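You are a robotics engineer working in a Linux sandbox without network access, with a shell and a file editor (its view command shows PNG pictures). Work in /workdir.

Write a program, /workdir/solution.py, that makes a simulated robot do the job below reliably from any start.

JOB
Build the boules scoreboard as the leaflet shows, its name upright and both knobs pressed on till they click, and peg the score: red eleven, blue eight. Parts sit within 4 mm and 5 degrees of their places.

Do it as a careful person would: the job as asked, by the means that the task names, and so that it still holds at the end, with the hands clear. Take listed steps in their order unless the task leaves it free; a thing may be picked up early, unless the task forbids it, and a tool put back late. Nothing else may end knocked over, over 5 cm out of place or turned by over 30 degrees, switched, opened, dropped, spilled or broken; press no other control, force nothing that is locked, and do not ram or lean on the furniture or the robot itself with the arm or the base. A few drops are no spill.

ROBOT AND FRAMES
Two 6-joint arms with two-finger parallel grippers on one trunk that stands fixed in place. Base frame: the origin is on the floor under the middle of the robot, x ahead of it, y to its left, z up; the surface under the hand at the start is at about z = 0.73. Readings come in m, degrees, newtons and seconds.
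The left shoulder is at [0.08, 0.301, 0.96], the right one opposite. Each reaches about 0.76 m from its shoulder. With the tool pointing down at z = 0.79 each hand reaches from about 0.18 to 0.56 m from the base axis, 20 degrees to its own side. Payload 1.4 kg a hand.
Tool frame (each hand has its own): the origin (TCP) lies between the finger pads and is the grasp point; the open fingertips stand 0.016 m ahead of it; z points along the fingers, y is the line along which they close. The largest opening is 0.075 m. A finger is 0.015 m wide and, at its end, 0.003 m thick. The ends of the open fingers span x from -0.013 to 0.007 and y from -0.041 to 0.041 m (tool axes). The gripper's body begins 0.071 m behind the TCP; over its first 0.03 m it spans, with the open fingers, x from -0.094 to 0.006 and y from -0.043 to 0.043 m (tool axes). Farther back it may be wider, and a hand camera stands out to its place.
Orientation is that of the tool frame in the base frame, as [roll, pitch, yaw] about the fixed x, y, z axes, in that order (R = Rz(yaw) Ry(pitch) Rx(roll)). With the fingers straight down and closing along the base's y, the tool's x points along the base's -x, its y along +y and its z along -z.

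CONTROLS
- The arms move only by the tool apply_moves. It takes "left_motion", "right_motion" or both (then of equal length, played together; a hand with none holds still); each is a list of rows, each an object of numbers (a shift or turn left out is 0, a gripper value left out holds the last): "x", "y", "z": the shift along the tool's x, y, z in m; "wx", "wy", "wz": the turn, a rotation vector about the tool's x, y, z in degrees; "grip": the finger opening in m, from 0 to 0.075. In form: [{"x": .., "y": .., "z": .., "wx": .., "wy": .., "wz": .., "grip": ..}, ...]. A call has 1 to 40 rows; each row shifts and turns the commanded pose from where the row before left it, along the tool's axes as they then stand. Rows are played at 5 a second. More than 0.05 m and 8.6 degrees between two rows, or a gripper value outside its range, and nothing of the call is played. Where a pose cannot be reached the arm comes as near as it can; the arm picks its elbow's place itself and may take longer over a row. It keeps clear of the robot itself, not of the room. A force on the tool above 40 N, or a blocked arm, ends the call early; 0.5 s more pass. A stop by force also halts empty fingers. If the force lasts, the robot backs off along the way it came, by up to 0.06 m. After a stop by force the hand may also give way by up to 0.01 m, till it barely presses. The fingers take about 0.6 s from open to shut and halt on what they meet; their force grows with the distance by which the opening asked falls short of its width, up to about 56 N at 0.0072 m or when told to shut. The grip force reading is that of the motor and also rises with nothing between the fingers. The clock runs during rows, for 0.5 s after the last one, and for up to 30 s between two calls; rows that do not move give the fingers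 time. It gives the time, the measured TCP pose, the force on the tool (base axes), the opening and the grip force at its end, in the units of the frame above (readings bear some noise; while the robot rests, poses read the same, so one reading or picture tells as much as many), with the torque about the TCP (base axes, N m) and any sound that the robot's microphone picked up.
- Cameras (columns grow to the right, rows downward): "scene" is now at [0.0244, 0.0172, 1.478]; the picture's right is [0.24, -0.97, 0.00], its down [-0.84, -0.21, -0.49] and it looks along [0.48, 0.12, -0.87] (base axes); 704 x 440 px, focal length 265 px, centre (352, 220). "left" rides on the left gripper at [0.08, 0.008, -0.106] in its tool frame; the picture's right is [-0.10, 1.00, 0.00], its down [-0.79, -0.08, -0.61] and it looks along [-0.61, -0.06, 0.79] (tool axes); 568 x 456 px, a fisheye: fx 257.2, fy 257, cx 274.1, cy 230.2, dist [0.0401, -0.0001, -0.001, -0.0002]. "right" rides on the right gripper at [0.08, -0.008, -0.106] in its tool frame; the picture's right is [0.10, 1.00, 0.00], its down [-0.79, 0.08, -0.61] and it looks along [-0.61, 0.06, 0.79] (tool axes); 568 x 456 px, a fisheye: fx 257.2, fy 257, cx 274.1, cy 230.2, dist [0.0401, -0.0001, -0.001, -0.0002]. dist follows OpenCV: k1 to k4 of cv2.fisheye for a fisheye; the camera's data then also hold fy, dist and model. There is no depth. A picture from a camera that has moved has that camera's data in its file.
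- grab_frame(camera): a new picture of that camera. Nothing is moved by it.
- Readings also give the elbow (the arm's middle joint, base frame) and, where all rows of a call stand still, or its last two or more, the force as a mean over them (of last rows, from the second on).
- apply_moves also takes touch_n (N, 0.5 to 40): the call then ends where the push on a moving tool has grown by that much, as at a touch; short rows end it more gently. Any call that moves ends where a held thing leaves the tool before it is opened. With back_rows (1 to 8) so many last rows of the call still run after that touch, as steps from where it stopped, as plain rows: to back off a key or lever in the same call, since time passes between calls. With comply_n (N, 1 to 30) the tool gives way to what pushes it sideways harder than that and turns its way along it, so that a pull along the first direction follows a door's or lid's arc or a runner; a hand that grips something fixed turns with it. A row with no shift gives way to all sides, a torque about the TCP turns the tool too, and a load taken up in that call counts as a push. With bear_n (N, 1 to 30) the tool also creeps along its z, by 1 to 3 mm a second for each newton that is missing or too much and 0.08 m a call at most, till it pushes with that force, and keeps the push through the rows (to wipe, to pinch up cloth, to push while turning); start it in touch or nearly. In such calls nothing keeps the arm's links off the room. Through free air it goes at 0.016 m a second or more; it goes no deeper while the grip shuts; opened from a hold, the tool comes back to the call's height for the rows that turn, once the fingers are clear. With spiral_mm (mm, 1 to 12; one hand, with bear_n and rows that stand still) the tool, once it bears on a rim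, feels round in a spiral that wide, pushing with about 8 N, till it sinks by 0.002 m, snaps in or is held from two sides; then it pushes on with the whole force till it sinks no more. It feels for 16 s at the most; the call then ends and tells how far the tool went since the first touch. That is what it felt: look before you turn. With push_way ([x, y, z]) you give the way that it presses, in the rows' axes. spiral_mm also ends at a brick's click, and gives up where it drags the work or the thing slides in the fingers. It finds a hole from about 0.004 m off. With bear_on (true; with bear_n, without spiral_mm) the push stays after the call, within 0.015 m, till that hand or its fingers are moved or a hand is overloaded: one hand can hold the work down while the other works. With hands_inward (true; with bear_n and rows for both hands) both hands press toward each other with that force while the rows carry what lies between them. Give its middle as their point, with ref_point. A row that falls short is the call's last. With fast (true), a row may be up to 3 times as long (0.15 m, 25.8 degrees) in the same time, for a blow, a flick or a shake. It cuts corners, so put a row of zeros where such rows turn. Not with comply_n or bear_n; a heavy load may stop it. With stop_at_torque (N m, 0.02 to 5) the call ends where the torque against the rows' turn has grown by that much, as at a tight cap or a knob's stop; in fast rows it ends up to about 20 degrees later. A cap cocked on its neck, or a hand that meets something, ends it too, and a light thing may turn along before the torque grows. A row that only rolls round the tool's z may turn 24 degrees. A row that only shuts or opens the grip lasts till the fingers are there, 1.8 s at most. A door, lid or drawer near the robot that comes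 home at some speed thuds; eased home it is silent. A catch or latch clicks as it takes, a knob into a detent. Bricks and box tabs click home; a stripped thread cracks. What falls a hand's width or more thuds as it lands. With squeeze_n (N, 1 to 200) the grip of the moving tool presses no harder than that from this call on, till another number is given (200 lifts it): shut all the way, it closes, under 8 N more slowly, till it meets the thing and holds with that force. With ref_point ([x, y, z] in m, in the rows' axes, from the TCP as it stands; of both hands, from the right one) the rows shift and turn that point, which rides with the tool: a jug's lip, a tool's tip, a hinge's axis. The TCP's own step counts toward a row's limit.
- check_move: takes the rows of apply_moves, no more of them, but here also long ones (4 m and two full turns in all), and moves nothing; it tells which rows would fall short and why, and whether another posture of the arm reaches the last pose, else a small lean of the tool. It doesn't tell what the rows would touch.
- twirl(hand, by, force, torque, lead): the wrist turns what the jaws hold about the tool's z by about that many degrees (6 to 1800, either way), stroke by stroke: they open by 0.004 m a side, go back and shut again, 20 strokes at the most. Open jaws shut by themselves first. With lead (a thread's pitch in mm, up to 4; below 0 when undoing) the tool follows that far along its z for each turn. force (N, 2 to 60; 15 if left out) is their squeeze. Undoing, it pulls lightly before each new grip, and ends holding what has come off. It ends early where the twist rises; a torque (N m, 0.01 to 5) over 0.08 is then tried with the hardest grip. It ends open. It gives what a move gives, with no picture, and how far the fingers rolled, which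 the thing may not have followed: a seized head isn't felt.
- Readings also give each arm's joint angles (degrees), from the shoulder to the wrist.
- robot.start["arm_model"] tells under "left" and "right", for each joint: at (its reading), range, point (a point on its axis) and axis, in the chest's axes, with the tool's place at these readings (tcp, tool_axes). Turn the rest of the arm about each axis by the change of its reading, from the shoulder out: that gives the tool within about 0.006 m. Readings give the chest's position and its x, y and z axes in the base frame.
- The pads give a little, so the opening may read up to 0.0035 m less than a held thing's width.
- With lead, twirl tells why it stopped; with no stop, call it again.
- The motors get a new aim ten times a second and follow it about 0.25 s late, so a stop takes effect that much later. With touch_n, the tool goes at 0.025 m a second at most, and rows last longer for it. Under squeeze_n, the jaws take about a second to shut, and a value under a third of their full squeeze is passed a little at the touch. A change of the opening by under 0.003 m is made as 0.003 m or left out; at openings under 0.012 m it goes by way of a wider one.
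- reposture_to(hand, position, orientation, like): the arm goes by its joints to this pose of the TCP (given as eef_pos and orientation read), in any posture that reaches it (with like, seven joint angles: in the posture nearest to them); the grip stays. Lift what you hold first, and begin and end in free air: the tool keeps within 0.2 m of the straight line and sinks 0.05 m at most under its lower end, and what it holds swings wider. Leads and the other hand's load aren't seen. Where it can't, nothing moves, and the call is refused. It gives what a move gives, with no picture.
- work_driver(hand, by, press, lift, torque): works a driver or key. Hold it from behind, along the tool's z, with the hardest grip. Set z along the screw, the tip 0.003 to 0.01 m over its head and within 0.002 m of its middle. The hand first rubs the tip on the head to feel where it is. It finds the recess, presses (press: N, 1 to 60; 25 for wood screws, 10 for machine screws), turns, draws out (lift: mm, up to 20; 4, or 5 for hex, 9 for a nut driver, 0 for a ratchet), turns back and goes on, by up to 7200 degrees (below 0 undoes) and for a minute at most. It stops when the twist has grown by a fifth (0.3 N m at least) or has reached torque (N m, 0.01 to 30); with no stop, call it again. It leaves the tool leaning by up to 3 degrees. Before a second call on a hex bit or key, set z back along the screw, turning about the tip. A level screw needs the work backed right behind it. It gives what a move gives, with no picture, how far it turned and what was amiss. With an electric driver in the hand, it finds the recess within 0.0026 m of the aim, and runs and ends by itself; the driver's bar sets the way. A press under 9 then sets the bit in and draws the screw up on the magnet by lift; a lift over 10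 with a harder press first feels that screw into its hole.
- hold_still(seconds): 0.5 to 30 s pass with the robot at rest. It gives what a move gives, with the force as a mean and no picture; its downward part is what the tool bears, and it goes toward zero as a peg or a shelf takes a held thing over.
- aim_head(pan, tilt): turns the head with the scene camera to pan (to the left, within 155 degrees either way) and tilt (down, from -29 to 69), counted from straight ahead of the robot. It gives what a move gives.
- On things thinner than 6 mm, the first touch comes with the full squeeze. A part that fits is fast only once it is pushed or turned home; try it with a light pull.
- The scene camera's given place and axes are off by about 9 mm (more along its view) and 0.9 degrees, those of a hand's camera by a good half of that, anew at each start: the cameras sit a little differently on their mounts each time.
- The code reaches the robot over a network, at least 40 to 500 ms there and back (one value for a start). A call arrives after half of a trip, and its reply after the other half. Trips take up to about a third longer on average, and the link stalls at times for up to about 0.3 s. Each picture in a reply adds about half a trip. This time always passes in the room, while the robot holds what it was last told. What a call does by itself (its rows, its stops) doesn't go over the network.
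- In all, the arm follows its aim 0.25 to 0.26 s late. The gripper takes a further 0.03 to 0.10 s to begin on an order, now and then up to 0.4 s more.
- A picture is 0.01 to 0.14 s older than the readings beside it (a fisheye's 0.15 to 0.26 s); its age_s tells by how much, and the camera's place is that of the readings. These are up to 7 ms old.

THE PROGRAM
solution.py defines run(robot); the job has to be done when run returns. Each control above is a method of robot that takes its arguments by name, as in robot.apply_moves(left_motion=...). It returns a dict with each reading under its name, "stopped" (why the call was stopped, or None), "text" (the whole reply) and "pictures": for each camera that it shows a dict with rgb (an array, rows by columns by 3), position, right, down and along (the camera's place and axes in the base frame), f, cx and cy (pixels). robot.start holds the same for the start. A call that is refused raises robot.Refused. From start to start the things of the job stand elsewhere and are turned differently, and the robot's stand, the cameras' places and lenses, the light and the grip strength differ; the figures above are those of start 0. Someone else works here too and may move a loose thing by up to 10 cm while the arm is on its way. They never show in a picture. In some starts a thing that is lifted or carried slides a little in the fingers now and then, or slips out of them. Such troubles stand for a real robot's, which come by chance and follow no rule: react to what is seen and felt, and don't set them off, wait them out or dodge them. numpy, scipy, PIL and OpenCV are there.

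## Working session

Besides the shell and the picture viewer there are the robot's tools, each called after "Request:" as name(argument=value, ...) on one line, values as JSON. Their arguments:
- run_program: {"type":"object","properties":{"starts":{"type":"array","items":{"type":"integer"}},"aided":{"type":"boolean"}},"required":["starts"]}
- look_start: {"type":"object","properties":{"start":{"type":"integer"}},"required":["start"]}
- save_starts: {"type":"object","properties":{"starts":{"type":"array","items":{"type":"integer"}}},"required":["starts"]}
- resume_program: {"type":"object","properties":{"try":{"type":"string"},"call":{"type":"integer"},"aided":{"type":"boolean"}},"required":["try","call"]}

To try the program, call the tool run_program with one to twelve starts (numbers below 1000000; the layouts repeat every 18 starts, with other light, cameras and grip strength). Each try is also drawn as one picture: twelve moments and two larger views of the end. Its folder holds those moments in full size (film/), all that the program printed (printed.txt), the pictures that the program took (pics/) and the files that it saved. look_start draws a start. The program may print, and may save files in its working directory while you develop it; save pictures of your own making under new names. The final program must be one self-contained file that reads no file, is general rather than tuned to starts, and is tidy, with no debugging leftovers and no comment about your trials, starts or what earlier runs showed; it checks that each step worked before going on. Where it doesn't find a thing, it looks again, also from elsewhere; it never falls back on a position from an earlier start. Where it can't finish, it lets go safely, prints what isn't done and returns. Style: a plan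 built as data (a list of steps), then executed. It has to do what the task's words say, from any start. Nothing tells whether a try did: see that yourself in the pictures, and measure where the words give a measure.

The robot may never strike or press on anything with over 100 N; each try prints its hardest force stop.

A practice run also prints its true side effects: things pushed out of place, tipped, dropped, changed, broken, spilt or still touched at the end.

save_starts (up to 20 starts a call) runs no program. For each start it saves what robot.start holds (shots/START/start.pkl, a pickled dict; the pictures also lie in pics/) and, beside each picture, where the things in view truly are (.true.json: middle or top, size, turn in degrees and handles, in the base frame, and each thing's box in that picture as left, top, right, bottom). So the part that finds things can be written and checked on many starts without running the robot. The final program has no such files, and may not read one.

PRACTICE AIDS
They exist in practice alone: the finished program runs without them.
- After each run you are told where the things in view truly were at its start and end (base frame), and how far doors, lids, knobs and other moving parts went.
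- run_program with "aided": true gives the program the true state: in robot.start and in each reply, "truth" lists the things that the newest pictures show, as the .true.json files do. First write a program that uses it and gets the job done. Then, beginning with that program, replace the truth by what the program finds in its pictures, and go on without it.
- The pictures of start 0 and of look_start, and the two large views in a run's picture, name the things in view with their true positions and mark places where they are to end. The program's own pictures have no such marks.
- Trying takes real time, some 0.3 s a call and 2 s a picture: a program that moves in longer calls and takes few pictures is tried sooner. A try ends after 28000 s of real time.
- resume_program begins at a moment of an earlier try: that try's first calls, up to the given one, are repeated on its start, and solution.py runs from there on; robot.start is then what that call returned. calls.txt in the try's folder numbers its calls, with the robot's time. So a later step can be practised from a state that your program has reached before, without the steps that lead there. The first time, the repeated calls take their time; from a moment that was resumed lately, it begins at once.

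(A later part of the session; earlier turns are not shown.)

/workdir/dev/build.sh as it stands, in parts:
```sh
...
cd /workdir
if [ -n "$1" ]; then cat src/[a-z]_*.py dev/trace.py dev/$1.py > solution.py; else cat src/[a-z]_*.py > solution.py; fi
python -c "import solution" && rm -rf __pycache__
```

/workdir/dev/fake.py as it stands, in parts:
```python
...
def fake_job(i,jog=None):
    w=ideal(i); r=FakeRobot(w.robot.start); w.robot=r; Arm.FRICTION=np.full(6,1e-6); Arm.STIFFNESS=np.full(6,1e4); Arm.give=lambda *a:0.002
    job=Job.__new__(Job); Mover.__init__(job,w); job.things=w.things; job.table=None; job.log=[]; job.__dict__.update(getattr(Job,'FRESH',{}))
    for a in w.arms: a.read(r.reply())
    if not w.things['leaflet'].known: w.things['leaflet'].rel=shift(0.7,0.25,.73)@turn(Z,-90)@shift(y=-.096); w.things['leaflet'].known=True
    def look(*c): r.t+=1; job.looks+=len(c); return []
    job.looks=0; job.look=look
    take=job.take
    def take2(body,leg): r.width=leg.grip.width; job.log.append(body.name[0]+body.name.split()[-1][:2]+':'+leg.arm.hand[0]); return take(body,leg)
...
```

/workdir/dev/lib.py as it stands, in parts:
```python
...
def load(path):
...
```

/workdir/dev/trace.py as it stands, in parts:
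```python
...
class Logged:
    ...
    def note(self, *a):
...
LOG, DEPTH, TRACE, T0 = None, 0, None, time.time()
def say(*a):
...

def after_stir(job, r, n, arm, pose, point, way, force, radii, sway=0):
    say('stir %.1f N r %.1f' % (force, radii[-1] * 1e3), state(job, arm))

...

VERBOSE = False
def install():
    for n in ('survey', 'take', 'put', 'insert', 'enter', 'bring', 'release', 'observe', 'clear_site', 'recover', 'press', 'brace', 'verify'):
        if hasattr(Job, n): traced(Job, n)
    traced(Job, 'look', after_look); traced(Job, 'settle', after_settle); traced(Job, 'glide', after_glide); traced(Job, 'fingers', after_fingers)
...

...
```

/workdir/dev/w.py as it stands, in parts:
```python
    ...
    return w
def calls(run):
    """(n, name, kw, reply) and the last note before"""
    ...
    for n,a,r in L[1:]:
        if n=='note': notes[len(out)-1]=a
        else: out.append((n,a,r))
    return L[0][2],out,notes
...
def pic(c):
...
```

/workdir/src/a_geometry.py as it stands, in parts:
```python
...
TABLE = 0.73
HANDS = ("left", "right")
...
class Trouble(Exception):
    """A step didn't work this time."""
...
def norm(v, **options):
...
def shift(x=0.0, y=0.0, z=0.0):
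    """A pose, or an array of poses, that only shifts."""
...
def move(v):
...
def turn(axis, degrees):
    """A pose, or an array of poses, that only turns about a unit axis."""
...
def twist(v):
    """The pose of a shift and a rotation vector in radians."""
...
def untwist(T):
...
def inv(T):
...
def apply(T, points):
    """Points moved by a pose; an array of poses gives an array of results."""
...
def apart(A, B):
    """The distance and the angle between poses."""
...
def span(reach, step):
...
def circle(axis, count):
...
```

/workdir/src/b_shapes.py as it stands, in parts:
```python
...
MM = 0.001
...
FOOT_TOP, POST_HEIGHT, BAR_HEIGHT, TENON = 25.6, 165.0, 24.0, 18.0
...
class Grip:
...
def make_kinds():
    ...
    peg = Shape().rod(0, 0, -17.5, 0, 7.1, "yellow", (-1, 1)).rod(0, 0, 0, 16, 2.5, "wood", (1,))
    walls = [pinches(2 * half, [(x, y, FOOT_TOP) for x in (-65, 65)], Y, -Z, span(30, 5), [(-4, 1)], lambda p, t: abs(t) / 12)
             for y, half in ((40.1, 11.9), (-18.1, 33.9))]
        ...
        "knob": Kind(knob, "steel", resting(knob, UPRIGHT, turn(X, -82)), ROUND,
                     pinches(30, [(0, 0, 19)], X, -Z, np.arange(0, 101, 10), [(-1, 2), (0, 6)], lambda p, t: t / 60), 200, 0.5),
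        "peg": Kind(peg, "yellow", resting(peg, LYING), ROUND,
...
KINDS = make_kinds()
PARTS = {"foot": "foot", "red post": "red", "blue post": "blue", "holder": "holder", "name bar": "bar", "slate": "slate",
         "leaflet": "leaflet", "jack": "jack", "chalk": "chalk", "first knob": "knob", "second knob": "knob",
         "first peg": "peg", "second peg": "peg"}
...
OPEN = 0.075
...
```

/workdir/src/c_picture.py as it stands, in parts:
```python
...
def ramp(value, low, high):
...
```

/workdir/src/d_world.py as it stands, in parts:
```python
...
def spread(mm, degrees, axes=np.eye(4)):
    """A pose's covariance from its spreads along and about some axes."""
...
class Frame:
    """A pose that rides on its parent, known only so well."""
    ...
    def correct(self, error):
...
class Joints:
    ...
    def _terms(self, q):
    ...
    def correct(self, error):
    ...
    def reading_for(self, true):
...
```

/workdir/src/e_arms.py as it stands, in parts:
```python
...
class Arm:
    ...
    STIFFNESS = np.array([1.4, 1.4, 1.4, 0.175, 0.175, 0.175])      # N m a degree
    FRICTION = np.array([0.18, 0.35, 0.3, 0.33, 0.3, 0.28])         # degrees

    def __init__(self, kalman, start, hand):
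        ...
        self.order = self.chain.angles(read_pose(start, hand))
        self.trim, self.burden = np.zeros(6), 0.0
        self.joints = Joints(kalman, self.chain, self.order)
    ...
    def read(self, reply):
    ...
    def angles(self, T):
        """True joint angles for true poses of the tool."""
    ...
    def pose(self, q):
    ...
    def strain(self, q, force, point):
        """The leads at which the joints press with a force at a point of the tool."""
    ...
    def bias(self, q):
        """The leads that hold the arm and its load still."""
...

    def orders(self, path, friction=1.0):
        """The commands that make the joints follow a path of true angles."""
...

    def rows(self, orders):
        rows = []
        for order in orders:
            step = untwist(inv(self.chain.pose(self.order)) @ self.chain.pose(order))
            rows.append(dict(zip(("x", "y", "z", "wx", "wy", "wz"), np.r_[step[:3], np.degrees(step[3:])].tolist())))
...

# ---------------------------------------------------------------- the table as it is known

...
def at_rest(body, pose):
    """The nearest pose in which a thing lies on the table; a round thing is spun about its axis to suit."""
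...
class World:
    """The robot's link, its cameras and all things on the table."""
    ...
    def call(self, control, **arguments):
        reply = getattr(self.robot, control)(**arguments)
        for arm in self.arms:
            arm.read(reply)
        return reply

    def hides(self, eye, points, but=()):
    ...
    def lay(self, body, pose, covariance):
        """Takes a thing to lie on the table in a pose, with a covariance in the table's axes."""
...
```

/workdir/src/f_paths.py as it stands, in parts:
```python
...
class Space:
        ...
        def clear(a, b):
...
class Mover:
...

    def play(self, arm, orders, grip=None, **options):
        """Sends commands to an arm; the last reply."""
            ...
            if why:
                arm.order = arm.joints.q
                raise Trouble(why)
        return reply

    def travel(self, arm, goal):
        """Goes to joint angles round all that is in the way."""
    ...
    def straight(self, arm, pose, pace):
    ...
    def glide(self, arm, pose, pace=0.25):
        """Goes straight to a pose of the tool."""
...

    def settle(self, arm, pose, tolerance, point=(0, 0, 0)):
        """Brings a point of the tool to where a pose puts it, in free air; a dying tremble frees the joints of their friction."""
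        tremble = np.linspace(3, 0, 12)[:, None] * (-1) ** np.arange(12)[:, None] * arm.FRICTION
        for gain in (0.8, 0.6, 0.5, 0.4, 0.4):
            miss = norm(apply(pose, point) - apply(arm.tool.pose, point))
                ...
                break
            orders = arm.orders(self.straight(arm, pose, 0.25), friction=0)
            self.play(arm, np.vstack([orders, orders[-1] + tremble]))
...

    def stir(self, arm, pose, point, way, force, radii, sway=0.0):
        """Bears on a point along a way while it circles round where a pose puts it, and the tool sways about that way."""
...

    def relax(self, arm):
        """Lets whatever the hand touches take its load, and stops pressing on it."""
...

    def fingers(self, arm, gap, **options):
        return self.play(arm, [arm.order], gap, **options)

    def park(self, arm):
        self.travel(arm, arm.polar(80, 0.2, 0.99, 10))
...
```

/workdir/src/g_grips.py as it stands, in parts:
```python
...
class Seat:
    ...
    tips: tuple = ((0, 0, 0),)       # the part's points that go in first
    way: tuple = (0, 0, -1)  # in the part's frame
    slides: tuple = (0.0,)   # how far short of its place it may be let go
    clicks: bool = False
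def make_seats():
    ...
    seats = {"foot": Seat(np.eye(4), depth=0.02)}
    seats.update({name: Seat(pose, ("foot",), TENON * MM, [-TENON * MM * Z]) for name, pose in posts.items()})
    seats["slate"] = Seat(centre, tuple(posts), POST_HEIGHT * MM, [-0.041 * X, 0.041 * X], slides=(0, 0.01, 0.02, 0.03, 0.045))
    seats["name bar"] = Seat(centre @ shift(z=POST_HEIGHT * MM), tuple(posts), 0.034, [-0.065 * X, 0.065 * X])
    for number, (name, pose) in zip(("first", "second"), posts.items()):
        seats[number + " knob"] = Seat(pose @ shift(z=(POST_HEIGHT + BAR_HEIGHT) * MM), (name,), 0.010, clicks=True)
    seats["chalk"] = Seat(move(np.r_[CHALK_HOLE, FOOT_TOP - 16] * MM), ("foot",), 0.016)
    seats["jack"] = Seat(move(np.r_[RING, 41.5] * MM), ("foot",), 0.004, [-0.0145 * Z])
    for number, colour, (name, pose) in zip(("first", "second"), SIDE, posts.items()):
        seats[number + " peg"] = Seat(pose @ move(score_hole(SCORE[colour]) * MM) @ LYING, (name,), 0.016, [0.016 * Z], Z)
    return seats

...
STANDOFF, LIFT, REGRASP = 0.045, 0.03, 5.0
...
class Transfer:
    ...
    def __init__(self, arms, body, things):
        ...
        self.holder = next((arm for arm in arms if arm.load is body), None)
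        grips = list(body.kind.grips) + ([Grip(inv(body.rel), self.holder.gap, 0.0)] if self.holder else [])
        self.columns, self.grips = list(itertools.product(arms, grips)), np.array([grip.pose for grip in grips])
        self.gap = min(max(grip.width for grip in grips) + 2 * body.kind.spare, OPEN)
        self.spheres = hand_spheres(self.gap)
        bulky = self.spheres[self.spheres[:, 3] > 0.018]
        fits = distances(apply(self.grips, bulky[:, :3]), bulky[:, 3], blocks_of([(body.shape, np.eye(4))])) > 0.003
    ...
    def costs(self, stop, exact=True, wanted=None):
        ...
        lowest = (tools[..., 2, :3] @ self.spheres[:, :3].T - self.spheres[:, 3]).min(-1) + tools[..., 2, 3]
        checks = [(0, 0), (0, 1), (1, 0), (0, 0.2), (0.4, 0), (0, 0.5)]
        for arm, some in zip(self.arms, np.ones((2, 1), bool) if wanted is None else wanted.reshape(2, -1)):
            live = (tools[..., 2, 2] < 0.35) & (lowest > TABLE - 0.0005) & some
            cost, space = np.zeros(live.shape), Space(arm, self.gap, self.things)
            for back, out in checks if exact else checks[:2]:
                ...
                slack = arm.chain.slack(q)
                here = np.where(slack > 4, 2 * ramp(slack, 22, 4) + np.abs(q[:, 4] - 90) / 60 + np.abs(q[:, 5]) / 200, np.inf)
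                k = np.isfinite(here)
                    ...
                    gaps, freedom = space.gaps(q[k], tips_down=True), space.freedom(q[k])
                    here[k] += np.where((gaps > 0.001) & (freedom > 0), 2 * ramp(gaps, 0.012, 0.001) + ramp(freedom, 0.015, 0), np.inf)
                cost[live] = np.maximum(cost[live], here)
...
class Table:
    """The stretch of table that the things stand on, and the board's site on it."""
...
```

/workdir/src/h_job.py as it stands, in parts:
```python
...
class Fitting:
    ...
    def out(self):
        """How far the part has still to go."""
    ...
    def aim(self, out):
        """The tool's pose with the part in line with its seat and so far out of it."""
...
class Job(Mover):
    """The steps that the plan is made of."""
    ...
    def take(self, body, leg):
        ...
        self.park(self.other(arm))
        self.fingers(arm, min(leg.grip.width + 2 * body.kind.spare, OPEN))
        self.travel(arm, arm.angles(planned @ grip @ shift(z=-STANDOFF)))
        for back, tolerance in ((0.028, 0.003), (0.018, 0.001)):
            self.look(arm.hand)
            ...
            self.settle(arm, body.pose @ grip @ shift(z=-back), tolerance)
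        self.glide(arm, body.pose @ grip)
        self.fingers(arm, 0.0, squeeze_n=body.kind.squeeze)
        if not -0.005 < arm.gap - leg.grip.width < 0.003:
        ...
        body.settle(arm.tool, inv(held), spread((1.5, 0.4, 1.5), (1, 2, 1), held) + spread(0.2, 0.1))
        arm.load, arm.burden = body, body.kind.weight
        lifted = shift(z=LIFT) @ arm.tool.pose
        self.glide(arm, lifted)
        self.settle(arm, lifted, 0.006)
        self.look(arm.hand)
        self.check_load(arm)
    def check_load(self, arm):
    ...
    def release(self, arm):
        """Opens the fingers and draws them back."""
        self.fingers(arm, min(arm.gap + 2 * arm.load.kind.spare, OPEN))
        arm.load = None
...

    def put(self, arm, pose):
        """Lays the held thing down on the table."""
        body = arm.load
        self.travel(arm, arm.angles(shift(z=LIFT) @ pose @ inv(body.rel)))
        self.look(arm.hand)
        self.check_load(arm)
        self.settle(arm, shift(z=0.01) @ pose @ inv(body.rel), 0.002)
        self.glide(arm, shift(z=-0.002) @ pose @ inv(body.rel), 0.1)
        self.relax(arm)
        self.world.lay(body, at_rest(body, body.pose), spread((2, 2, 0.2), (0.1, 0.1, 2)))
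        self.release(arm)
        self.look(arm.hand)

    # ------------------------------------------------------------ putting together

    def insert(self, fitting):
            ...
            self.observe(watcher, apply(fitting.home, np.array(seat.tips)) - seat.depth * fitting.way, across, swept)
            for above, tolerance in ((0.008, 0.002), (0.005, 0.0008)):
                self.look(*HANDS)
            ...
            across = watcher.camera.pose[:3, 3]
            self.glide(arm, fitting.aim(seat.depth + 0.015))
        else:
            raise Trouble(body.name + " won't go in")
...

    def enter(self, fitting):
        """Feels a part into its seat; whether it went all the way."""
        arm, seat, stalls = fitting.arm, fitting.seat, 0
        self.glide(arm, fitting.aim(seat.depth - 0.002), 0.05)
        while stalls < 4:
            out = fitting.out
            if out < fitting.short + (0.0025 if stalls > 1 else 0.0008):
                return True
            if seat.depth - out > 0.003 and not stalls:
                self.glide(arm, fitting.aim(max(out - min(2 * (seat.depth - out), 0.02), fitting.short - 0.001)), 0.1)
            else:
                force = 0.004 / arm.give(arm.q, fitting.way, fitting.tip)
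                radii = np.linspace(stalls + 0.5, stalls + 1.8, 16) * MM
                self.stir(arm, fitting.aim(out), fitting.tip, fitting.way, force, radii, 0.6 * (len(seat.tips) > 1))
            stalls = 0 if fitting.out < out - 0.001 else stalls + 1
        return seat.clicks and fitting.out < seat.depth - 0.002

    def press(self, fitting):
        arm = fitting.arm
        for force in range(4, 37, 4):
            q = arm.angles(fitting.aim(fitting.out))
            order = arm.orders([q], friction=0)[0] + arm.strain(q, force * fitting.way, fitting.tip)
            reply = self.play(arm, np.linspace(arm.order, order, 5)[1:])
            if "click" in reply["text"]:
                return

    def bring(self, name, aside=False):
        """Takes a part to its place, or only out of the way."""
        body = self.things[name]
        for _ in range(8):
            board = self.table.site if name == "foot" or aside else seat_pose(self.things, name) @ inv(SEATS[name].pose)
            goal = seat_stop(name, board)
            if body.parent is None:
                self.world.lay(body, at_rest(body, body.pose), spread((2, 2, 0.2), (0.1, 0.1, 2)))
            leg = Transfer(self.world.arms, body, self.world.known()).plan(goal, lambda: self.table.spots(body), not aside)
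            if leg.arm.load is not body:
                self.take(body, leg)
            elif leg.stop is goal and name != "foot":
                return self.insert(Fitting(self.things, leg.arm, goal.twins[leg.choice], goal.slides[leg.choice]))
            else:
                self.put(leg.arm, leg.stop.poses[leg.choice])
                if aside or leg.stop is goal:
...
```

```bash
cd /workdir/dev; cat > t.py <<'E'
from w import *
for run in sys.argv[1:]:
    st,C,N=calls(run); out={}
    for k in sorted(N):
        S=N[k][2]
        for n,(P,known,par) in S['things'].items():
            if par=='hand':
                h=min(HANDS,key=lambda h:norm(S['tools'][h][:3,3]-P[:3,3])) ; last=[c[2] for c in C[1:k+1] if 'left_eef_pos' in c[2]][-1]
                h=max(HANDS,key=lambda h:last[h+'_gripper_force'])
                G=inv(P)@S['tools'][h]
                g=min((t@g.pose for g in KINDS[PARTS[n]].grips for t in KINDS[PARTS[n]].twins[:1]),key=lambda g:np.dot(apart(g,G),(1000,1))) if n not in out or k-out[n][-1][0]>30 else out[n][-1][1]
                out.setdefault(n,[]).append((k,G if n not in out else g,G,last[h+'_gripper_force']))
    print(run)
    for n,L in out.items():
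        if n=='foot': print(' ',n,[(k,(G[:3,3]*1e3).round().tolist(),np.degrees(G[:2,2]).round(1).tolist(),f) for k,_,G,f in L][:4])
        else:
            d=[untwist(inv(a[2])@b[2]) for a,b in zip(L,L[1:])]; print(' ',n,' '.join('%.0f/%.0f'%(norm(x[:3])*1e3,np.degrees(norm(x[3:]))) for x in d))
E
python t.py 009_start6 009_start12 011_start2 011_start6 011_start9 011_start12
```

```text
009_start6
  foot [(43, [-61.0, 40.0, 26.0], [-0.1, -0.4], 56.9), (47, [-61.0, 40.0, 26.0], [0.0, -0.3], 56.9)]
  red post 0/0 0/0 0/0 0/0 1/9
  blue post 0/1 0/0 0/0 0/0 0/0
  slate 3/1 0/0 0/0 0/0 0/0
  name bar 
009_start12
  foot [(42, [61.0, -18.0, 26.0], [-0.1, 0.2], 55.2), (45, [61.0, -18.0, 26.0], [-0.1, 0.3], 55.1)]
  red post 0/1 0/0 0/0 0/0 1/5
  blue post 0/0 0/0 0/0 0/0 0/3
  slate 1/0 0/0 0/0 0/0
011_start2
  foot [(34, [-61.0, -18.0, 29.0], [-0.1, 0.4], 57.2), (38, [-61.0, -18.0, 29.0], [-0.1, 0.4], 56.9)]
  red post 0/0 11/21 0/1 0/0 0/0
  blue post 0/1 0/0 0/0
  slate 3/1 0/0 0/0
  name bar 0/0 0/0 0/0
  first knob 1/0 0/0 0/0
011_start6
  foot [(32, [-59.0, 40.0, 27.0], [0.0, 0.2], 57.5), (36, [-59.0, 40.0, 27.0], [0.1, 0.2], 57.0)]
  red post 0/1 0/0 0/0
  blue post 0/0 0/0 0/0
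  slate 1/0 0/0 0/0
011_start9
  foot [(32, [68.0, -18.0, 30.0], [-0.6, 0.0], 50.5), (35, [68.0, -18.0, 29.0], [-0.6, 0.0], 49.8)]
  red post 0/1 0/0 0/0
  blue post 0/1 0/0 0/0 0/0 0/1 0/0 2/1
  slate 0/0 0/0 0/0
  name bar 0/0 0/0 0/1
  first knob 0/1 0/1 0/0
011_start12
  foot [(31, [64.0, -18.0, 29.0], [-7.9, 0.1], 54.7), (34, [64.0, -18.0, 30.0], [-9.7, 0.1], 55.3), (59, [63.0, -18.0, 31.0], [-8.2, 0.1], 55.2), (62, [64.0, -18.0, 32.0], [-15.1, -0.0], 55.6)]
```

```bash
cd /workdir; python - <<'E'
p='src/e_arms.py'; s=open(p).read()
s=s.replace("FRICTION = np.array([0.18, 0.35, 0.3, 0.33, 0.3, 0.28])         # degrees","FRICTION = np.array([0.2, 0.3, 0.32, 0.33, 0.3, 0.28])          # degrees")
a=s.index('    def orders(self, path, friction=1.0):'); b=s.index('    def rows(self, orders):')
s=s[:a]+'''    def friction(self, q):
        """The shoulder's grows with the weight that it holds out."""
        return self.FRICTION * (1 + np.eye(6)[1] * ramp(q[1], -20, 100) * 2.2)

    def orders(self, path, rubs=True):
        """The commands that make the joints follow a path of true angles."""
        orders, last = [], self.joints.q
        way = np.clip((self.order - last - self.bias(self.q)) / self.friction(last), -1, 1) * rubs
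        for true in path:
            q = self.joints.reading_for(true)
            moves = np.abs(q - last) > 0.025
            way, last = np.where(moves, np.sign(q - last) * rubs, way), np.where(moves, q, last)
            orders.append(last + way * self.friction(q) + self.bias(true))
        return np.array(orders)

'''+s[b:]
s=s.replace('''        for order in orders:
            step''','''        for order in np.clip(orders, self.chain.low + 0.3, self.chain.high - 0.3):
            step''')
s=s.replace("self.trim, self.burden = np.zeros(6), 0.0","self.trim, self.burden, self.grip = np.zeros(6), 0.0, None")
open(p,'w').write(s)

p='src/f_paths.py'; s=open(p).read()
s=s.replace("self.straight(arm, pose, 0.25), friction=0)","self.straight(arm, pose, 0.25), rubs=False)")
s=s.replace("[:, None] * arm.FRICTION\n","[:, None] * arm.friction(arm.q)\n")
s=s.replace("for gain in (0.8, 0.6, 0.5, 0.4, 0.4):","for gain in (0.7, 0.5, 0.3):")
s=s.replace('''            if why:
                arm.order = arm.joints.q
                raise Trouble(why)
''','''            if why:
                arm.order = arm.joints.q
                if grip is None or why != "out of reach":
                    raise Trouble(why)
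''')
a=s.index('    def settle(self'); 
s=s[:a]+'''    def approach(self, arm, pose, tolerance):
        """Glides to a pose, and drives on those joints that friction has left short."""
        ways = np.sign(arm.angles(pose) - arm.q)
        self.glide(arm, pose)
        for _ in range(3):
            if apart(pose, arm.tool.pose)[0] < tolerance:
                break
            errors = np.clip(arm.angles(pose) - arm.q, -1, 1)
            arm.trim, ways = arm.trim + 0.6 * errors * (np.sign(errors) == ways), np.sign(errors)
            self.glide(arm, pose)

'''+s[a:]
a=s.index('    def stir(self'); b=s.index('    def relax(self')
s=s[:a]+'''    def stir(self, arm, pose, point, way, force, radius, sway):
        """Bears on a point of the tool along a way, while it circles round its place and the tool sways about it (degrees: tilt, spin)."""
        time = np.arange(24) + self.random.uniform(0, 100)
        swell = np.interp(np.arange(24), [0, 14, 20, 23], [0.4, 1, 1, 0.2])
        centre, sideways = apply(pose, point), circle(way, 1)[0]
        offsets, tilts = (turn(way, time * rate)[:, :3, :3] @ sideways * swell[:, None] for rate in (45, -33))
        spins = swell * np.sin(time * 1.25)
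        sways = np.array([twist(np.r_[0, 0, 0, np.radians(sway[0] * tilt + sway[1] * spin * way)]) for tilt, spin in zip(tilts, spins)])
        path = arm.angles(move(centre + radius * offsets) @ sways @ move(-centre) @ pose)
        self.play(arm, arm.orders(path) + ramp(np.arange(1, 25), 0, 4)[:, None] * arm.strain(path[0], force * way, point))

'''+s[b:]
open(p,'w').write(s)

p='src/b_shapes.py'; s=open(p).read()
s=s.replace("span(30, 5), [(-4, 1)], lambda","span(30, 5), [(-4, -0.5)], lambda")
s=s.replace("lambda p, t: t / 60), 200, 0.5),","lambda p, t: t / 60), 200, 0.6),")
open(p,'w').write(s)

p='src/g_grips.py'; s=open(p).read()
s=s.replace('''        grips = list(body.kind.grips) + ([Grip(inv(body.rel), self.holder.gap, 0.0)] if self.holder else [])
''','''        grips = list(body.kind.grips)
        if self.holder:
            # A foot that has drooped in the fingers comes level again as it is set down.
            grips.append(Grip(self.holder.grip if body.name == "foot" else inv(body.rel), self.holder.gap, 0.0))
''')
s=s.replace('''        checks = [(0, 0), (0, 1), (1, 0), (0, 0.2), (0.4, 0), (0, 0.5)]
''','''        checks = [(0, 0), (0, 1), (1, 0), (0, 0.2), (0.4, 0), (0, 0.5)]
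        # Limits are eased for a part in the hand, which never sits quite as it was planned.
        ease = 0.002 if self.holder else 0.0
''')
s=s.replace("here = np.where(slack > 4, 2","here = np.where(slack > 4 - 1000 * ease, 2")
s=s.replace("np.where((gaps > 0.001) & (freedom > 0), 2 * ramp(gaps, 0.012, 0.001) + ramp(freedom, 0.015, 0), np.inf)","np.where(np.minimum(gaps - 0.001, freedom) > -ease, 2 * ramp(gaps, 0.012, 0) + ramp(freedom, 0.015, 0), np.inf)")
s=s.replace("(lowest > TABLE - 0.0005) & some","(lowest > TABLE - 0.0005 - ease) & some")
open(p,'w').write(s)

p='src/h_job.py'; s=open(p).read()
s=s.replace("        self.glide(arm, body.pose @ grip)\n","        self.approach(arm, body.pose @ grip, 0.0013)\n")
s=s.replace("((0.028, 0.003), (0.018, 0.001))","((0.028, 0.004), (0.018, 0.0015))")
s=s.replace("arm.load, arm.burden = body, body.kind.weight","arm.load, arm.burden, arm.grip = body, body.kind.weight, held")
s=s.replace('''        lifted = shift(z=LIFT) @ arm.tool.pose
        self.glide(arm, lifted)
        self.settle(arm, lifted, 0.006)
''','''        self.approach(arm, shift(z=LIFT) @ arm.tool.pose, 0.007)
''')
a=s.index('    def put(self'); b=s.index('    # ------------------------------------------------------------ putting together')
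s=s[:a]+'''    def put(self, arm, pose):
        """Lays the held thing down on the table with the tool in a pose."""
        body = arm.load
        self.travel(arm, arm.angles(shift(z=LIFT) @ pose))
        self.look(arm.hand)
        self.check_load(arm)
        self.settle(arm, shift(z=0.012) @ pose, 0.003)
        self.approach(arm, shift(z=-0.001) @ pose, 0.0025)
        self.relax(arm)
        self.world.lay(body, at_rest(body, body.pose), spread((2, 2, 0.2), (0.1, 0.1, 2)))
        self.release(arm)
        self.look(arm.hand)

'''+s[b:]
s=s.replace("self.put(leg.arm, leg.stop.poses[leg.choice])","self.put(leg.arm, leg.stop.poses[leg.choice] @ leg.grip.pose)")
s=s.replace("((0.008, 0.002), (0.005, 0.0008))","((0.008, 0.003), (0.005, 0.0012))")
s=s.replace("            self.glide(arm, fitting.aim(seat.depth + 0.015))\n","            self.withdraw(fitting)\n")
a=s.index('    def enter(self'); b=s.index('    def bring(self')
s=s[:a]+'''    def enter(self, fitting):
        """Feels a part into its seat; whether it went all the way."""
        arm, seat, stalls = fitting.arm, fitting.seat, 0
        self.glide(arm, fitting.aim(seat.depth - 0.002), 0.05)
        while stalls < 4:
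            out = fitting.out
            inside = seat.depth - out
            if out < fitting.short + (0.003 if stalls > 1 or fitting.short else 0.002 if stalls else 0.001):
                return True
            if inside > 0.003 and not stalls:
                self.glide(arm, fitting.aim(max(out - min(2 * inside, 0.02), fitting.short - 0.003)), 0.1)
            else:
                radius = 0.001 if inside > 0.003 else 0.002 + 0.001 * stalls
                self.stir(arm, fitting.aim(out), fitting.tip, fitting.way, seat.touch * (1 + stalls / 2), radius, seat.sway)
            stalls = 0 if fitting.out < out - 0.001 else stalls + 1
        return False

    def withdraw(self, fitting):
        """Works a part back out of its seat."""
        arm, seat = fitting.arm, fitting.seat
        for _ in range(6 + int(seat.depth / 0.012)):
            out = fitting.out
            if out > seat.depth + 0.004:
                return
            self.glide(arm, fitting.aim(out + 0.012), 0.1)
            if fitting.out < out + 0.004:
                self.stir(arm, fitting.aim(fitting.out), fitting.tip, fitting.way, -seat.touch, 0.001, seat.sway)
        raise Trouble(fitting.body.name + " is stuck")

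    def press(self, fitting):
        """Presses ever harder till it clicks."""
        arm, q = fitting.arm, fitting.arm.angles(fitting.aim(0.0))
        rest = arm.orders([q], rubs=False)[0]
        for force in range(6, 37, 3):
            order = rest + arm.strain(q, force * fitting.way, fitting.tip)
            if self.play(arm, np.linspace(arm.order, order, 4)[1:]).get("heard"):
                return
        raise Trouble("no click")

'''+s[b:]
open(p,'w').write(s)

p='src/g_grips.py'; s=open(p).read()
s=s.replace('''    way: tuple = (0, 0, -1)  # in the part's frame
''','''    sway: tuple = (0.8, 0.0)         # degrees of tilt and spin that help it in
    touch: float = 1.5       # newtons with which it feels for the hole
    way: tuple = (0, 0, -1)  # in the part's frame
''')
s=s.replace("[-TENON * MM * Z]) for","[-TENON * MM * Z], (0.8, 1.5)) for")
s=s.replace("[-0.041 * X, 0.041 * X], slides=","[-0.041 * X, 0.041 * X], (0.3, 1.2), 1.0,\n                          slides=")
s=s.replace("[-0.065 * X, 0.065 * X])","[-0.065 * X, 0.065 * X], (0.5, 0.8))")
s=s.replace("FOOT_TOP - 16] * MM), (\"foot\",), 0.016)","FOOT_TOP - 16] * MM), (\"foot\",), 0.016, touch=1.0)")
s=s.replace("0.004, [-0.0145 * Z])","0.004, [-0.0145 * Z], touch=0.8)")
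s=s.replace("0.016, [0.016 * Z], Z)","0.016, [0.016 * Z],\n                                      touch=0.7, way=Z)")
open(p,'w').write(s)

p='dev/trace.py'; s=open(p).read()
s=s.replace("def after_stir(job, r, n, arm, pose, point, way, force, radii, sway=0):\n    say('stir %.1f N r %.1f' % (force, radii[-1] * 1e3)","def after_stir(job, r, n, arm, pose, point, way, force, radius, sway=0):\n    say('stir %.1fN r%.0f' % (force, radius * 1e3)")
s=s.replace("'recover', 'press',","'recover', 'withdraw', 'press',")
s=s.replace("VERBOSE = False\n",'''def world_state(w):
    M = w.kalman.members
    return dict(P=w.kalman.P.copy(), whites={n: w.whites.get(c) for n, c in w.cameras.items()}, loads=[(a.load and a.load.name, a.burden, a.grip) for a in w.arms], gaps=[a.gap for a in w.arms],
                members=[(m.values, m.way, m.q) if isinstance(m, Joints) else (M.index(m.parent) if m.parent else None, m.rel, getattr(m, 'known', None)) for m in M])
EVENTS, LOOKING = [], False
def log_states():
    settle, look = Frame.settle, Job.look
    def settle2(self, parent, rel, covariance):
        if isinstance(self, Body) and not LOOKING and self.name != 'jaws':
            M = self.kalman.members; EVENTS.append((LOG.n, self.name, M.index(parent) if parent else None, rel, covariance))
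        settle(self, parent, rel, covariance)
    def look2(job, *cams):
        global LOOKING
        LOG.note('state', cams, dict(world_state(job.world), events=list(EVENTS), site=job.table and job.table.site)); EVENTS.clear(); LOOKING = True
        try: return look(job, *cams)
        finally: LOOKING = False
    Frame.settle, Job.look = settle2, look2
''')
s=s.replace("def install():\n","def install():\n    log_states()\n")
open(p,'w').write(s)

p='dev/w.py'; s=open(p).read()
s=s.replace("        if n=='note': notes[len(out)-1]=a\n","        if n=='note': (STATES.setdefault(run,{}) if a[0]=='state' else notes)[len(out)-1]=a\n")
s=s.replace("def calls(run):","STATES={}\ndef calls(run):")
s+='''class Replay:
    class Refused(Exception): pass
    def __init__(s,st,C): s.start,s.C,s.n=st,C,0
    def __getattr__(s,name):
        def call(**k):
            s.n+=1; c=s.C[s.n]; assert c[0]==name,(s.n,c[0],name)
            return dict(c[2],pictures={c[1]['camera']:pic(c)}) if name=='grab_frame' else c[2]
        return call
def revive(run,k,cache={}):
    """a Job as it was before the look that holds call k (or the next one); job.cams names that look's cameras"""
    if run not in cache: cache[run]=calls(run)
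    st,C,N=cache[run]; SS=STATES[run]
    k=min(j for j in SS if j+1+len(SS[j][1])>=k); _,cams,S=SS[k]
    track=World.track; World.track=lambda s,v:None
    job=Job(Replay(st,C)); World.track=track; w=job.world; w.robot.n=k; job.cams=cams; M=w.kalman.members
    n=len(S['P']); 
    for m,d in zip(M,S['members']):
        if isinstance(m,Joints): m.values,m.way,m.q=d; m.terms=m._terms(m.q); m.correct(0.0)
        else:
            m.parent=None if d[0] is None else M[d[0]]; m.rel=d[1]
            if d[2] is not None: m.known=d[2]
    w.kalman.P=S['P'].copy(); w.whites={w.cameras[n]:v for n,v in S['whites'].items() if v is not None}
    for a,(l,b,g),gap in zip(w.arms,S['loads'],S['gaps']): a.load,a.burden,a.grip,a.gap=(w.things[l] if l else None),b,g,gap
    if S['site'] is not None: job.table=Table(w,job.random); job.table.site=S['site']
    return job
def onward(job,run):
    """moves a revived job on to its next look; False at the end"""
    w=job.world; r=w.robot; SS=STATES[run]; later=[j for j in SS if j>=r.n]
    if not later: return False
    k=min(later); _,job.cams,S=SS[k]; M=w.kalman.members; ev=list(S['events'])
    while True:
        while ev and ev[0][0]<=r.n:
            _,name,par,rel,cov=ev.pop(0); w.things[name].settle(None if par is None else M[par],rel,cov)
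        if r.n>=k: break
        r.n+=1; rep=r.C[r.n][2]
        if 'left_eef_pos' in rep:
            for a in w.arms: a.read(rep)
    for m,d in zip(M,S['members']):
        if isinstance(m,Body): m.known=d[2]
    for a,(l,b,g) in zip(w.arms,S['loads']): a.load,a.burden,a.grip=(w.things[l] if l else None),b,g
    return True
'''
open(p,'w').write(s)
E
cd dev; sed -i 's/; Arm.give=lambda \*a:0.002//' fake.py; time python fake.py 2 6; cd ..; dev/build.sh x1
```

```text
2: (0.48 0.20) -130 0s  n=13 ffo:l rpo:l rpo:l bpo:l ssl:r nba:l fkn:l skn:l cch:l jja:l fpe:l fpe:l spe:l | robot 831s pics 125 cpu 32s
6: (0.42 0.05) -130 0s  n=13 ffo:l rpo:l bpo:l ssl:r nba:r fkn:r skn:l cch:l jja:r fpe:l fpe:l spe:r spe:l | robot 844s pics 125 cpu 36s
real	0m37.404s
user	1m8.496s
sys	0m0.191s
```

Request:
run_program(starts=[2,6,9,12,1,14], aided=true)

```text
start 2: the program ran to its end; ended at 159 s after 54 calls; force stops 0; side effects: none; picture: runs/012_start2/film.png
truly, at the start (base frame, m): scoreboard foot middle [0.412, 0.149, 0.745], turned -94.0 degrees; red score post middle [0.504, 0.474, 0.739], turned -101.0 degrees; score peg middle [0.328, -0.08, 0.737], turned -84.0 degrees; blue score post middle [0.36, 0.351, 0.739], turned -110.0 degrees; score peg middle [0.393, -0.162, 0.737], turned -110.0 degrees; slate middle [0.489, -0.061, 0.816], turned -88.0 degrees; chalk stick middle [0.492, -0.148, 0.766], turned -88.0 degrees; jack ball middle [0.493, -0.202, 0.767], turned -88.0 degrees; name bar middle [0.282, 0.174, 0.742], turned 108.0 degrees; ball knob middle [0.532, 0.06, 0.747], turned -18.0 degrees; ball knob middle [0.421, -0.028, 0.747], turned -78.0 degrees; slate holder middle [0.491, -0.116, 0.743], turned -88.0 degrees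; scoreboard leaflet middle [0.715, 0.088, 0.863], turned -94.0 degrees
truly, at the end (base frame, m): scoreboard foot middle [0.463, 0.199, 0.745], turned -150.0 degrees; red score post middle [0.504, 0.474, 0.739], turned -101.0 degrees; score peg middle [0.328, -0.08, 0.737], turned -84.0 degrees; blue score post middle [0.36, 0.351, 0.739], turned -110.0 degrees; score peg middle [0.393, -0.162, 0.737], turned -110.0 degrees; slate middle [0.489, -0.061, 0.816], turned -88.0 degrees; chalk stick middle [0.492, -0.148, 0.766], turned -88.0 degrees; jack ball middle [0.493, -0.202, 0.767], turned -88.0 degrees; name bar middle [0.282, 0.174, 0.742], turned 108.0 degrees; ball knob middle [0.532, 0.06, 0.747], turned -18.0 degrees; ball knob middle [0.421, -0.028, 0.747], turned -78.0 degrees; scoreboard leaflet middle [0.715, 0.088, 0.863], turned -94.0 degrees
red post row 4 steps farther than a row can; nothing moved

start 6: the program ran to its end; ended at 147 s after 44 calls; force stops 0; side effects: score foot is still touched; picture: runs/012_start6/film.png
truly, at the start (base frame, m): scoreboard foot middle [0.419, 0.119, 0.745], turned 139.0 degrees; red score post middle [0.336, 0.374, 0.739], turned -98.0 degrees; score peg middle [0.25, -0.105, 0.737], turned -76.0 degrees; blue score post middle [0.379, 0.285, 0.739], turned -90.0 degrees; score peg middle [0.211, -0.156, 0.737], turned -127.0 degrees; slate middle [0.516, -0.145, 0.816], turned -107.0 degrees; chalk stick middle [0.49, -0.228, 0.766], turned -107.0 degrees; jack ball middle [0.474, -0.279, 0.767], turned -107.0 degrees; name bar middle [0.347, -0.158, 0.742], turned -65.0 degrees; ball knob middle [0.509, -0.352, 0.747], turned -132.0 degrees; ball knob middle [0.198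, 0.162, 0.747], turned 0.0 degrees; scoreboard leaflet middle [0.672, 0.183, 0.863], turned -91.0 degrees; slate holder middle [0.5, -0.197, 0.743], turned -107.0 degrees
truly, at the end (base frame, m): scoreboard foot middle [0.413, 0.054, 0.777], turned -120.0 degrees; red score post middle [0.336, 0.374, 0.739], turned -98.0 degrees; score peg middle [0.25, -0.105, 0.737], turned -76.0 degrees; blue score post middle [0.379, 0.285, 0.739], turned -90.0 degrees; score peg middle [0.211, -0.156, 0.737], turned -127.0 degrees; slate middle [0.516, -0.145, 0.816], turned -107.0 degrees; chalk stick middle [0.49, -0.228, 0.766], turned -107.0 degrees; jack ball middle [0.474, -0.279, 0.767], turned -107.0 degrees; name bar middle [0.347, -0.158, 0.742], turned -65.0 degrees; ball knob middle [0.509, -0.352, 0.747], turned -132.0 degrees; ball knob middle [0.198, 0.162, 0.747], turned 0.0 degrees; scoreboard leaflet middle [0.672, 0.183, 0.863], turned -91.0 degrees; slate holder middle [0.5, -0.197, 0.743], turned -107.0 degrees
foot foot has moved
foot row 6 steps farther than a row can; nothing moved

start 9: the program ran to its end; ended at 216 s after 67 calls; force stops 0; side effects: score red post is still touched; picture: runs/012_start9/film.png
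truly, at the start (base frame, m): scoreboard foot middle [0.382, 0.001, 0.745], turned -91.0 degrees; red score post middle [0.387, 0.334, 0.739], turned -95.0 degrees; score peg middle [0.261, -0.171, 0.737], turned -89.0 degrees; blue score post middle [0.334, 0.249, 0.739], turned -86.0 degrees; score peg middle [0.255, -0.212, 0.737], turned -88.0 degrees; slate middle [0.547, -0.216, 0.816], turned -119.0 degrees; chalk stick middle [0.505, -0.292, 0.766], turned -119.0 degrees; jack ball middle [0.479, -0.339, 0.767], turned -119.0 degrees; name bar middle [0.43, 0.18, 0.742], turned 174.0 degrees; ball knob middle [0.239, -0.119, 0.747], turned -152.0 degrees; ball knob middle [0.32, -0.188, 0.747], turned 132.0 degrees; slate holder middle [0.52, -0.264, 0.743], turned -119.0 degrees; scoreboard leaflet middle [0.667, 0.203, 0.863], turned -88.0 degrees
truly, at the end (base frame, m): scoreboard foot middle [0.421, -0.036, 0.745], turned -141.0 degrees; red score post middle [0.482, -0.015, 0.887], turned -141.0 degrees; score peg middle [0.261, -0.171, 0.737], turned -89.0 degrees; blue score post middle [0.334, 0.249, 0.739], turned -86.0 degrees; score peg middle [0.255, -0.212, 0.737], turned -88.0 degrees; slate middle [0.547, -0.216, 0.816], turned -119.0 degrees; chalk stick middle [0.505, -0.292, 0.766], turned -119.0 degrees; jack ball middle [0.479, -0.339, 0.767], turned -119.0 degrees; name bar middle [0.43, 0.18, 0.742], turned 174.0 degrees; ball knob middle [0.239, -0.119, 0.747], turned -152.0 degrees; ball knob middle [0.32, -0.188, 0.747], turned 132.0 degrees; slate holder middle [0.52, -0.264, 0.743], turned -119.0 degrees; scoreboard leaflet middle [0.667, 0.203, 0.863], turned -88.0 degrees
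red post row 6 steps farther than a row can; nothing moved

start 12: the program ran to its end; ended at 354 s after 132 calls; force stops 0; side effects: none; picture: runs/012_start12/film.png
truly, at the start (base frame, m): scoreboard foot middle [0.426, 0.209, 0.745], turned -70.0 degrees; red score post middle [0.367, 0.489, 0.739], turned -79.0 degrees; score peg middle [0.268, 0.044, 0.737], turned -104.0 degrees; blue score post middle [0.4, 0.384, 0.739], turned -91.0 degrees; score peg middle [0.336, -0.093, 0.737], turned -64.0 degrees; slate middle [0.52, -0.077, 0.816], turned -83.0 degrees; chalk stick middle [0.53, -0.163, 0.766], turned -83.0 degrees; jack ball middle [0.537, -0.217, 0.767], turned -83.0 degrees; name bar middle [0.264, 0.173, 0.742], turned 89.0 degrees; ball knob middle [0.393, -0.029, 0.747], turned 151.0 degrees; ball knob middle [0.399, -0.126, 0.747], turned 101.0 degrees; slate holder middle [0.526, -0.131, 0.743], turned -83.0 degrees
truly, at the end (base frame, m): scoreboard foot middle [0.471, 0.194, 0.745], turned -61.0 degrees; red score post middle [0.461, 0.259, 0.846], turned -61.0 degrees; score peg middle [0.268, 0.044, 0.737], turned -104.0 degrees; blue score post middle [0.521, 0.15, 0.846], turned -61.0 degrees; score peg middle [0.336, -0.093, 0.737], turned -64.0 degrees; slate middle [0.52, -0.077, 0.816], turned -83.0 degrees; chalk stick middle [0.53, -0.163, 0.766], turned -83.0 degrees; jack ball middle [0.537, -0.217, 0.767], turned -83.0 degrees; name bar middle [0.264, 0.173, 0.742], turned 89.0 degrees; ball knob middle [0.393, -0.029, 0.747], turned 151.0 degrees; ball knob middle [0.399, -0.126, 0.747], turned 101.0 degrees; slate holder middle [0.526, -0.131, 0.743], turned -83.0 degrees; scoreboard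 leaflet middle [0.685, 0.287, 0.863], turned -78.0 degrees
slate row 6 steps farther than a row can; nothing moved

start 1: the program ran to its end; ended at 45 s after 16 calls; force stops 0; side effects: none; picture: runs/012_start1/film.png
truly, at the start (base frame, m): scoreboard foot middle [0.491, 0.198, 0.745], turned 176.0 degrees; red score post middle [0.492, 0.458, 0.739], turned -90.0 degrees; score peg middle [0.33, -0.094, 0.737], turned -55.0 degrees; blue score post middle [0.426, 0.358, 0.739], turned -97.0 degrees; score peg middle [0.403, -0.03, 0.737], turned -103.0 degrees; slate middle [0.489, 0.002, 0.816], turned -71.0 degrees; chalk stick middle [0.517, -0.08, 0.766], turned -71.0 degrees; jack ball middle [0.534, -0.131, 0.767], turned -71.0 degrees; name bar middle [0.316, 0.121, 0.742], turned 101.0 degrees; ball knob middle [0.446, 0.099, 0.747], turned 117.0 degrees; ball knob middle [0.463, -0.2, 0.747], turned 147.0 degrees; slate holder middle [0.506, -0.05, 0.743], turned -71.0 degrees
truly, at the end (base frame, m): scoreboard foot middle [0.491, 0.198, 0.745], turned 176.0 degrees; red score post middle [0.492, 0.458, 0.739], turned -90.0 degrees; score peg middle [0.33, -0.094, 0.737], turned -55.0 degrees; blue score post middle [0.426, 0.358, 0.739], turned -97.0 degrees; score peg middle [0.403, -0.03, 0.737], turned -103.0 degrees; slate middle [0.489, 0.002, 0.816], turned -71.0 degrees; chalk stick middle [0.517, -0.08, 0.766], turned -71.0 degrees; jack ball middle [0.534, -0.131, 0.767], turned -71.0 degrees; name bar middle [0.316, 0.121, 0.742], turned 101.0 degrees; ball knob middle [0.446, 0.099, 0.747], turned 117.0 degrees; ball knob middle [0.463, -0.2, 0.747], turned 147.0 degrees; slate holder middle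 [0.506, -0.05, 0.743], turned -71.0 degrees
ot aside)
  File "solution.py", line 1506, in plan
    column, best = self._detour(start, stops, tables, direct)
                   ~~~~~~~~~~~~^^^^^^^^^^^^^^^^^^^^^^^^^^^^^^
  File "solution.py", line 1524, in _detour
    raise Trouble("no grip leads there")
<run_path>.Trouble: no grip leads there

start 14: the program ran to its end; ended at 87 s after 21 calls; force stops 0; side effects: none; picture: runs/012_start14/film.png
truly, at the start (base frame, m): scoreboard foot middle [0.609, 0.259, 0.745], turned -72.0 degrees; red score post middle [0.491, 0.568, 0.739], turned -74.0 degrees; score peg middle [0.405, 0.008, 0.737], turned -118.0 degrees; blue score post middle [0.481, 0.448, 0.739], turned -86.0 degrees; score peg middle [0.386, -0.075, 0.737], turned -70.0 degrees; slate middle [0.497, 0.005, 0.816], turned -87.0 degrees; chalk stick middle [0.501, -0.082, 0.766], turned -87.0 degrees; jack ball middle [0.504, -0.135, 0.767], turned -87.0 degrees; name bar middle [0.414, 0.167, 0.742], turned -94.0 degrees; ball knob middle [0.36, 0.22, 0.747], turned 156.0 degrees; ball knob middle [0.489, 0.261, 0.747], turned -169.0 degrees; slate holder middle [0.5, -0.05, 0.743], turned -87.0 degrees
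truly, at the end (base frame, m): scoreboard foot middle [0.609, 0.259, 0.745], turned -72.0 degrees; red score post middle [0.491, 0.568, 0.739], turned -74.0 degrees; score peg middle [0.405, 0.008, 0.737], turned -118.0 degrees; blue score post middle [0.481, 0.448, 0.739], turned -86.0 degrees; score peg middle [0.386, -0.075, 0.737], turned -70.0 degrees; slate middle [0.497, 0.005, 0.816], turned -87.0 degrees; chalk stick middle [0.501, -0.082, 0.766], turned -87.0 degrees; jack ball middle [0.504, -0.135, 0.767], turned -87.0 degrees; name bar middle [0.414, 0.167, 0.742], turned -94.0 degrees; ball knob middle [0.36, 0.22, 0.747], turned 156.0 degrees; ball knob middle [0.489, 0.261, 0.747], turned -169.0 degrees; slate holder middle [0.5, -0.05, 0.743], turned -87.0 degrees; scoreboard leaflet middle [0.823, 0.273, 0.863], turned -90.0 degrees
 f(self, *a, **k)
  File "solution.py", line 1818, in bring
    self.take(body, leg)
    ~~~~~~~~~^^^^^^^^^^^
  File "solution.py", line 1884, in g
    r = f(self, *a, **k)
  File "solution.py", line 1700, in take
    raise Trouble(body.name + " has moved")
<run_path>.Trouble: second knob has moved
```

```bash
cd /workdir; python - <<'E'
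p='src/e_arms.py'; s=open(p).read()
a=s.index('    def rows(self, orders):'); b=s.index('# ---------------------------------------------------------------- the table as it is known')
s=s[:a]+'''    def rows(self, orders):
        """Rows for commands, with the command that each one leads to; long steps are split."""
        rows, last = [], self.order
        for order in np.clip(orders, self.chain.low + 0.3, self.chain.high - 0.3):
            distance, degrees = apart(self.chain.pose(last), self.chain.pose(order))
            for q in np.linspace(last, order, 2 + int(max(distance / 0.046, degrees / 8)))[1:]:
                step, last = untwist(inv(self.chain.pose(last)) @ self.chain.pose(q)), q
                rows.append((dict(zip(("x", "y", "z", "wx", "wy", "wz"), np.r_[step[:3], np.degrees(step[3:])].tolist())), q))
        return rows


'''+s[b:]
open(p,'w').write(s)
p='src/f_paths.py'; s=open(p).read()
a=s.index('    def play(self'); b=s.index('    def travel(self')
s=s[:a]+'''    def play(self, arm, orders):
        """Sends commands to an arm; the last reply."""
        steps = arm.rows(orders)
        for k in range(0, len(steps), 40):
            rows, orders = zip(*steps[k:k + 40])
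            reply = self.world.call("apply_moves", **{arm.hand + "_motion": list(rows)})
            arm.order = orders[-1]
            if reply["stopped"] or "out of reach" in reply["text"]:
                arm.order = arm.joints.q
                raise Trouble(reply["stopped"] or "out of reach")
        return reply

    def fingers(self, arm, gap, **options):
        reply = self.world.call("apply_moves", **{arm.hand + "_motion": [{"grip": float(min(gap, OPEN))}]}, **options)
        if reply["stopped"] or "out of reach" in reply["text"]:
            arm.order = arm.joints.q
        return reply

'''+s[b:]
s=s.replace('''    def fingers(self, arm, gap, **options):
        return self.play(arm, [arm.order], gap, **options)

''','')
open(p,'w').write(s)
p='src/e_arms.py'; s=open(p).read()
s=s.replace('''        reply = getattr(self.robot, control)(**arguments)
        for arm''','''        try:
            reply = getattr(self.robot, control)(**arguments)
        except self.robot.Refused as refusal:
            raise Trouble(str(refusal)) from refusal
        for arm''')
open(p,'w').write(s)
p='src/h_job.py'; s=open(p).read()
s=s.replace("min(leg.grip.width + 2 * body.kind.spare, OPEN)","leg.grip.width + 2 * body.kind.spare").replace("min(arm.gap + 2 * arm.load.kind.spare, OPEN)","arm.gap + 2 * arm.load.kind.spare")
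open(p,'w').write(s)
E
cd dev; (SITE=1 timeout 2400 python fake.py > /tmp/fake.txt 2>&1 &) ; L=1 ./tr 012_start1 | cut -c1-200 | head -40;  L=1 ./tr 012_start14 14 30| cut -c1-200 | head -30
```

```text
0 survey
6 look scene 
6 search foot True [488.82 187.66]
6 search red post True [480.35 448.02]
6 search blue post True [414.06 348.68]
6 search holder True [501.67 -62.15]
6 search name bar True [311.54 110.73]
6 search leaflet True [659.9 45.22]
6 search first knob True [457.68 -213.3]
6 search second knob True [440.98 87.61]
6 search first peg True [316.98 -110.22]
6 search second peg True [389.67 -39.2]
11 look left,right foot 77/66 rpos 81/65 bpos 84/66 hold 86 nbar 92 slat 79 leaf 88/66 jack 74 chal 36 fkno 67 skno 53 fpeg 62 speg 67
16 look left,right foot 68/79 rpos 82/62 bpos 74/69 hold 86/88 nbar 71/90 slat 83/82 leaf 82/58 jack 64/78 chal 55/57 fkno 70/67 skno 63/73 fpeg 53/74 speg 58/65
16 site [0.5 0.27] -130.0
16 clear_site
16 bring blue post aside=True
16 ! bring Trouble('no grip leads there')
16 ! clear_site Trouble('no grip leads there')
16 Traceback (most recent call last):
  File "solution.py", line 1974, in run
    experiment(LOG)
    ~~~~~~~~~~^^^^^
  File "solution.py", line 1980, in experiment
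    job.survey(); job.clear_site()
                  ~~~~~~~~~~~~~~^^
  File "solution.py", line 1884, in g
    r = f(self, *a, **k)
  File "solution.py", line 1830, in clear_site
    self.bring(body.name, aside=True)
    ~~~~~~~~~~^^^^^^^^^^^^^^^^^^^^^^^
  File "solution.py", line 1884, in g
    r = f(self, *a, **k)
  File "solution.py", line 1816, in bring
    leg = Transfer(self.world.arms, body, self.world.known()).plan(goal, lambda: self.table.spots(body), not aside)
  File "solution.py", line 1506, in plan
    column, best = self._detour(start, stops, tables, direct)
                   ~~~~~~~~~~~~^^^^^^^^^^^^^^^^^^^^^^^^^^^^^^
  File "solution.py", line 1524, in _detour
    raise Trouble("no grip leads there")
16 look left,right foot 69/73 rpos 73/62 bpos 85/66 hold 87/88 nbar 71/85 slat 80/76 leaf 76/53 jack 74/74 chal 42/48 fkno 61/73 skno 66/67 fpeg 62/57 speg 43/57
16 site [0.52 0.27] -59.99999999999999
16 clear_site
16 bring second knob aside=True
16 take second knob left grip [0 1 21] z[0 0 -1]
18 fingers 46.0 -> 45.9 force 0
21 search first knob True [346.67 222.77]
21 search second knob True [475.1 260.59]
21 look left foot 57 rpos 82 bpos 85 hold 77 nbar 81 slat 88 leaf 57 fkno 61 skno 49
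21 ! take Trouble('second knob has moved')
21 ! bring Trouble('second knob has moved')
21 ! clear_site Trouble('second knob has moved')
21 Traceback (most recent call last):
```

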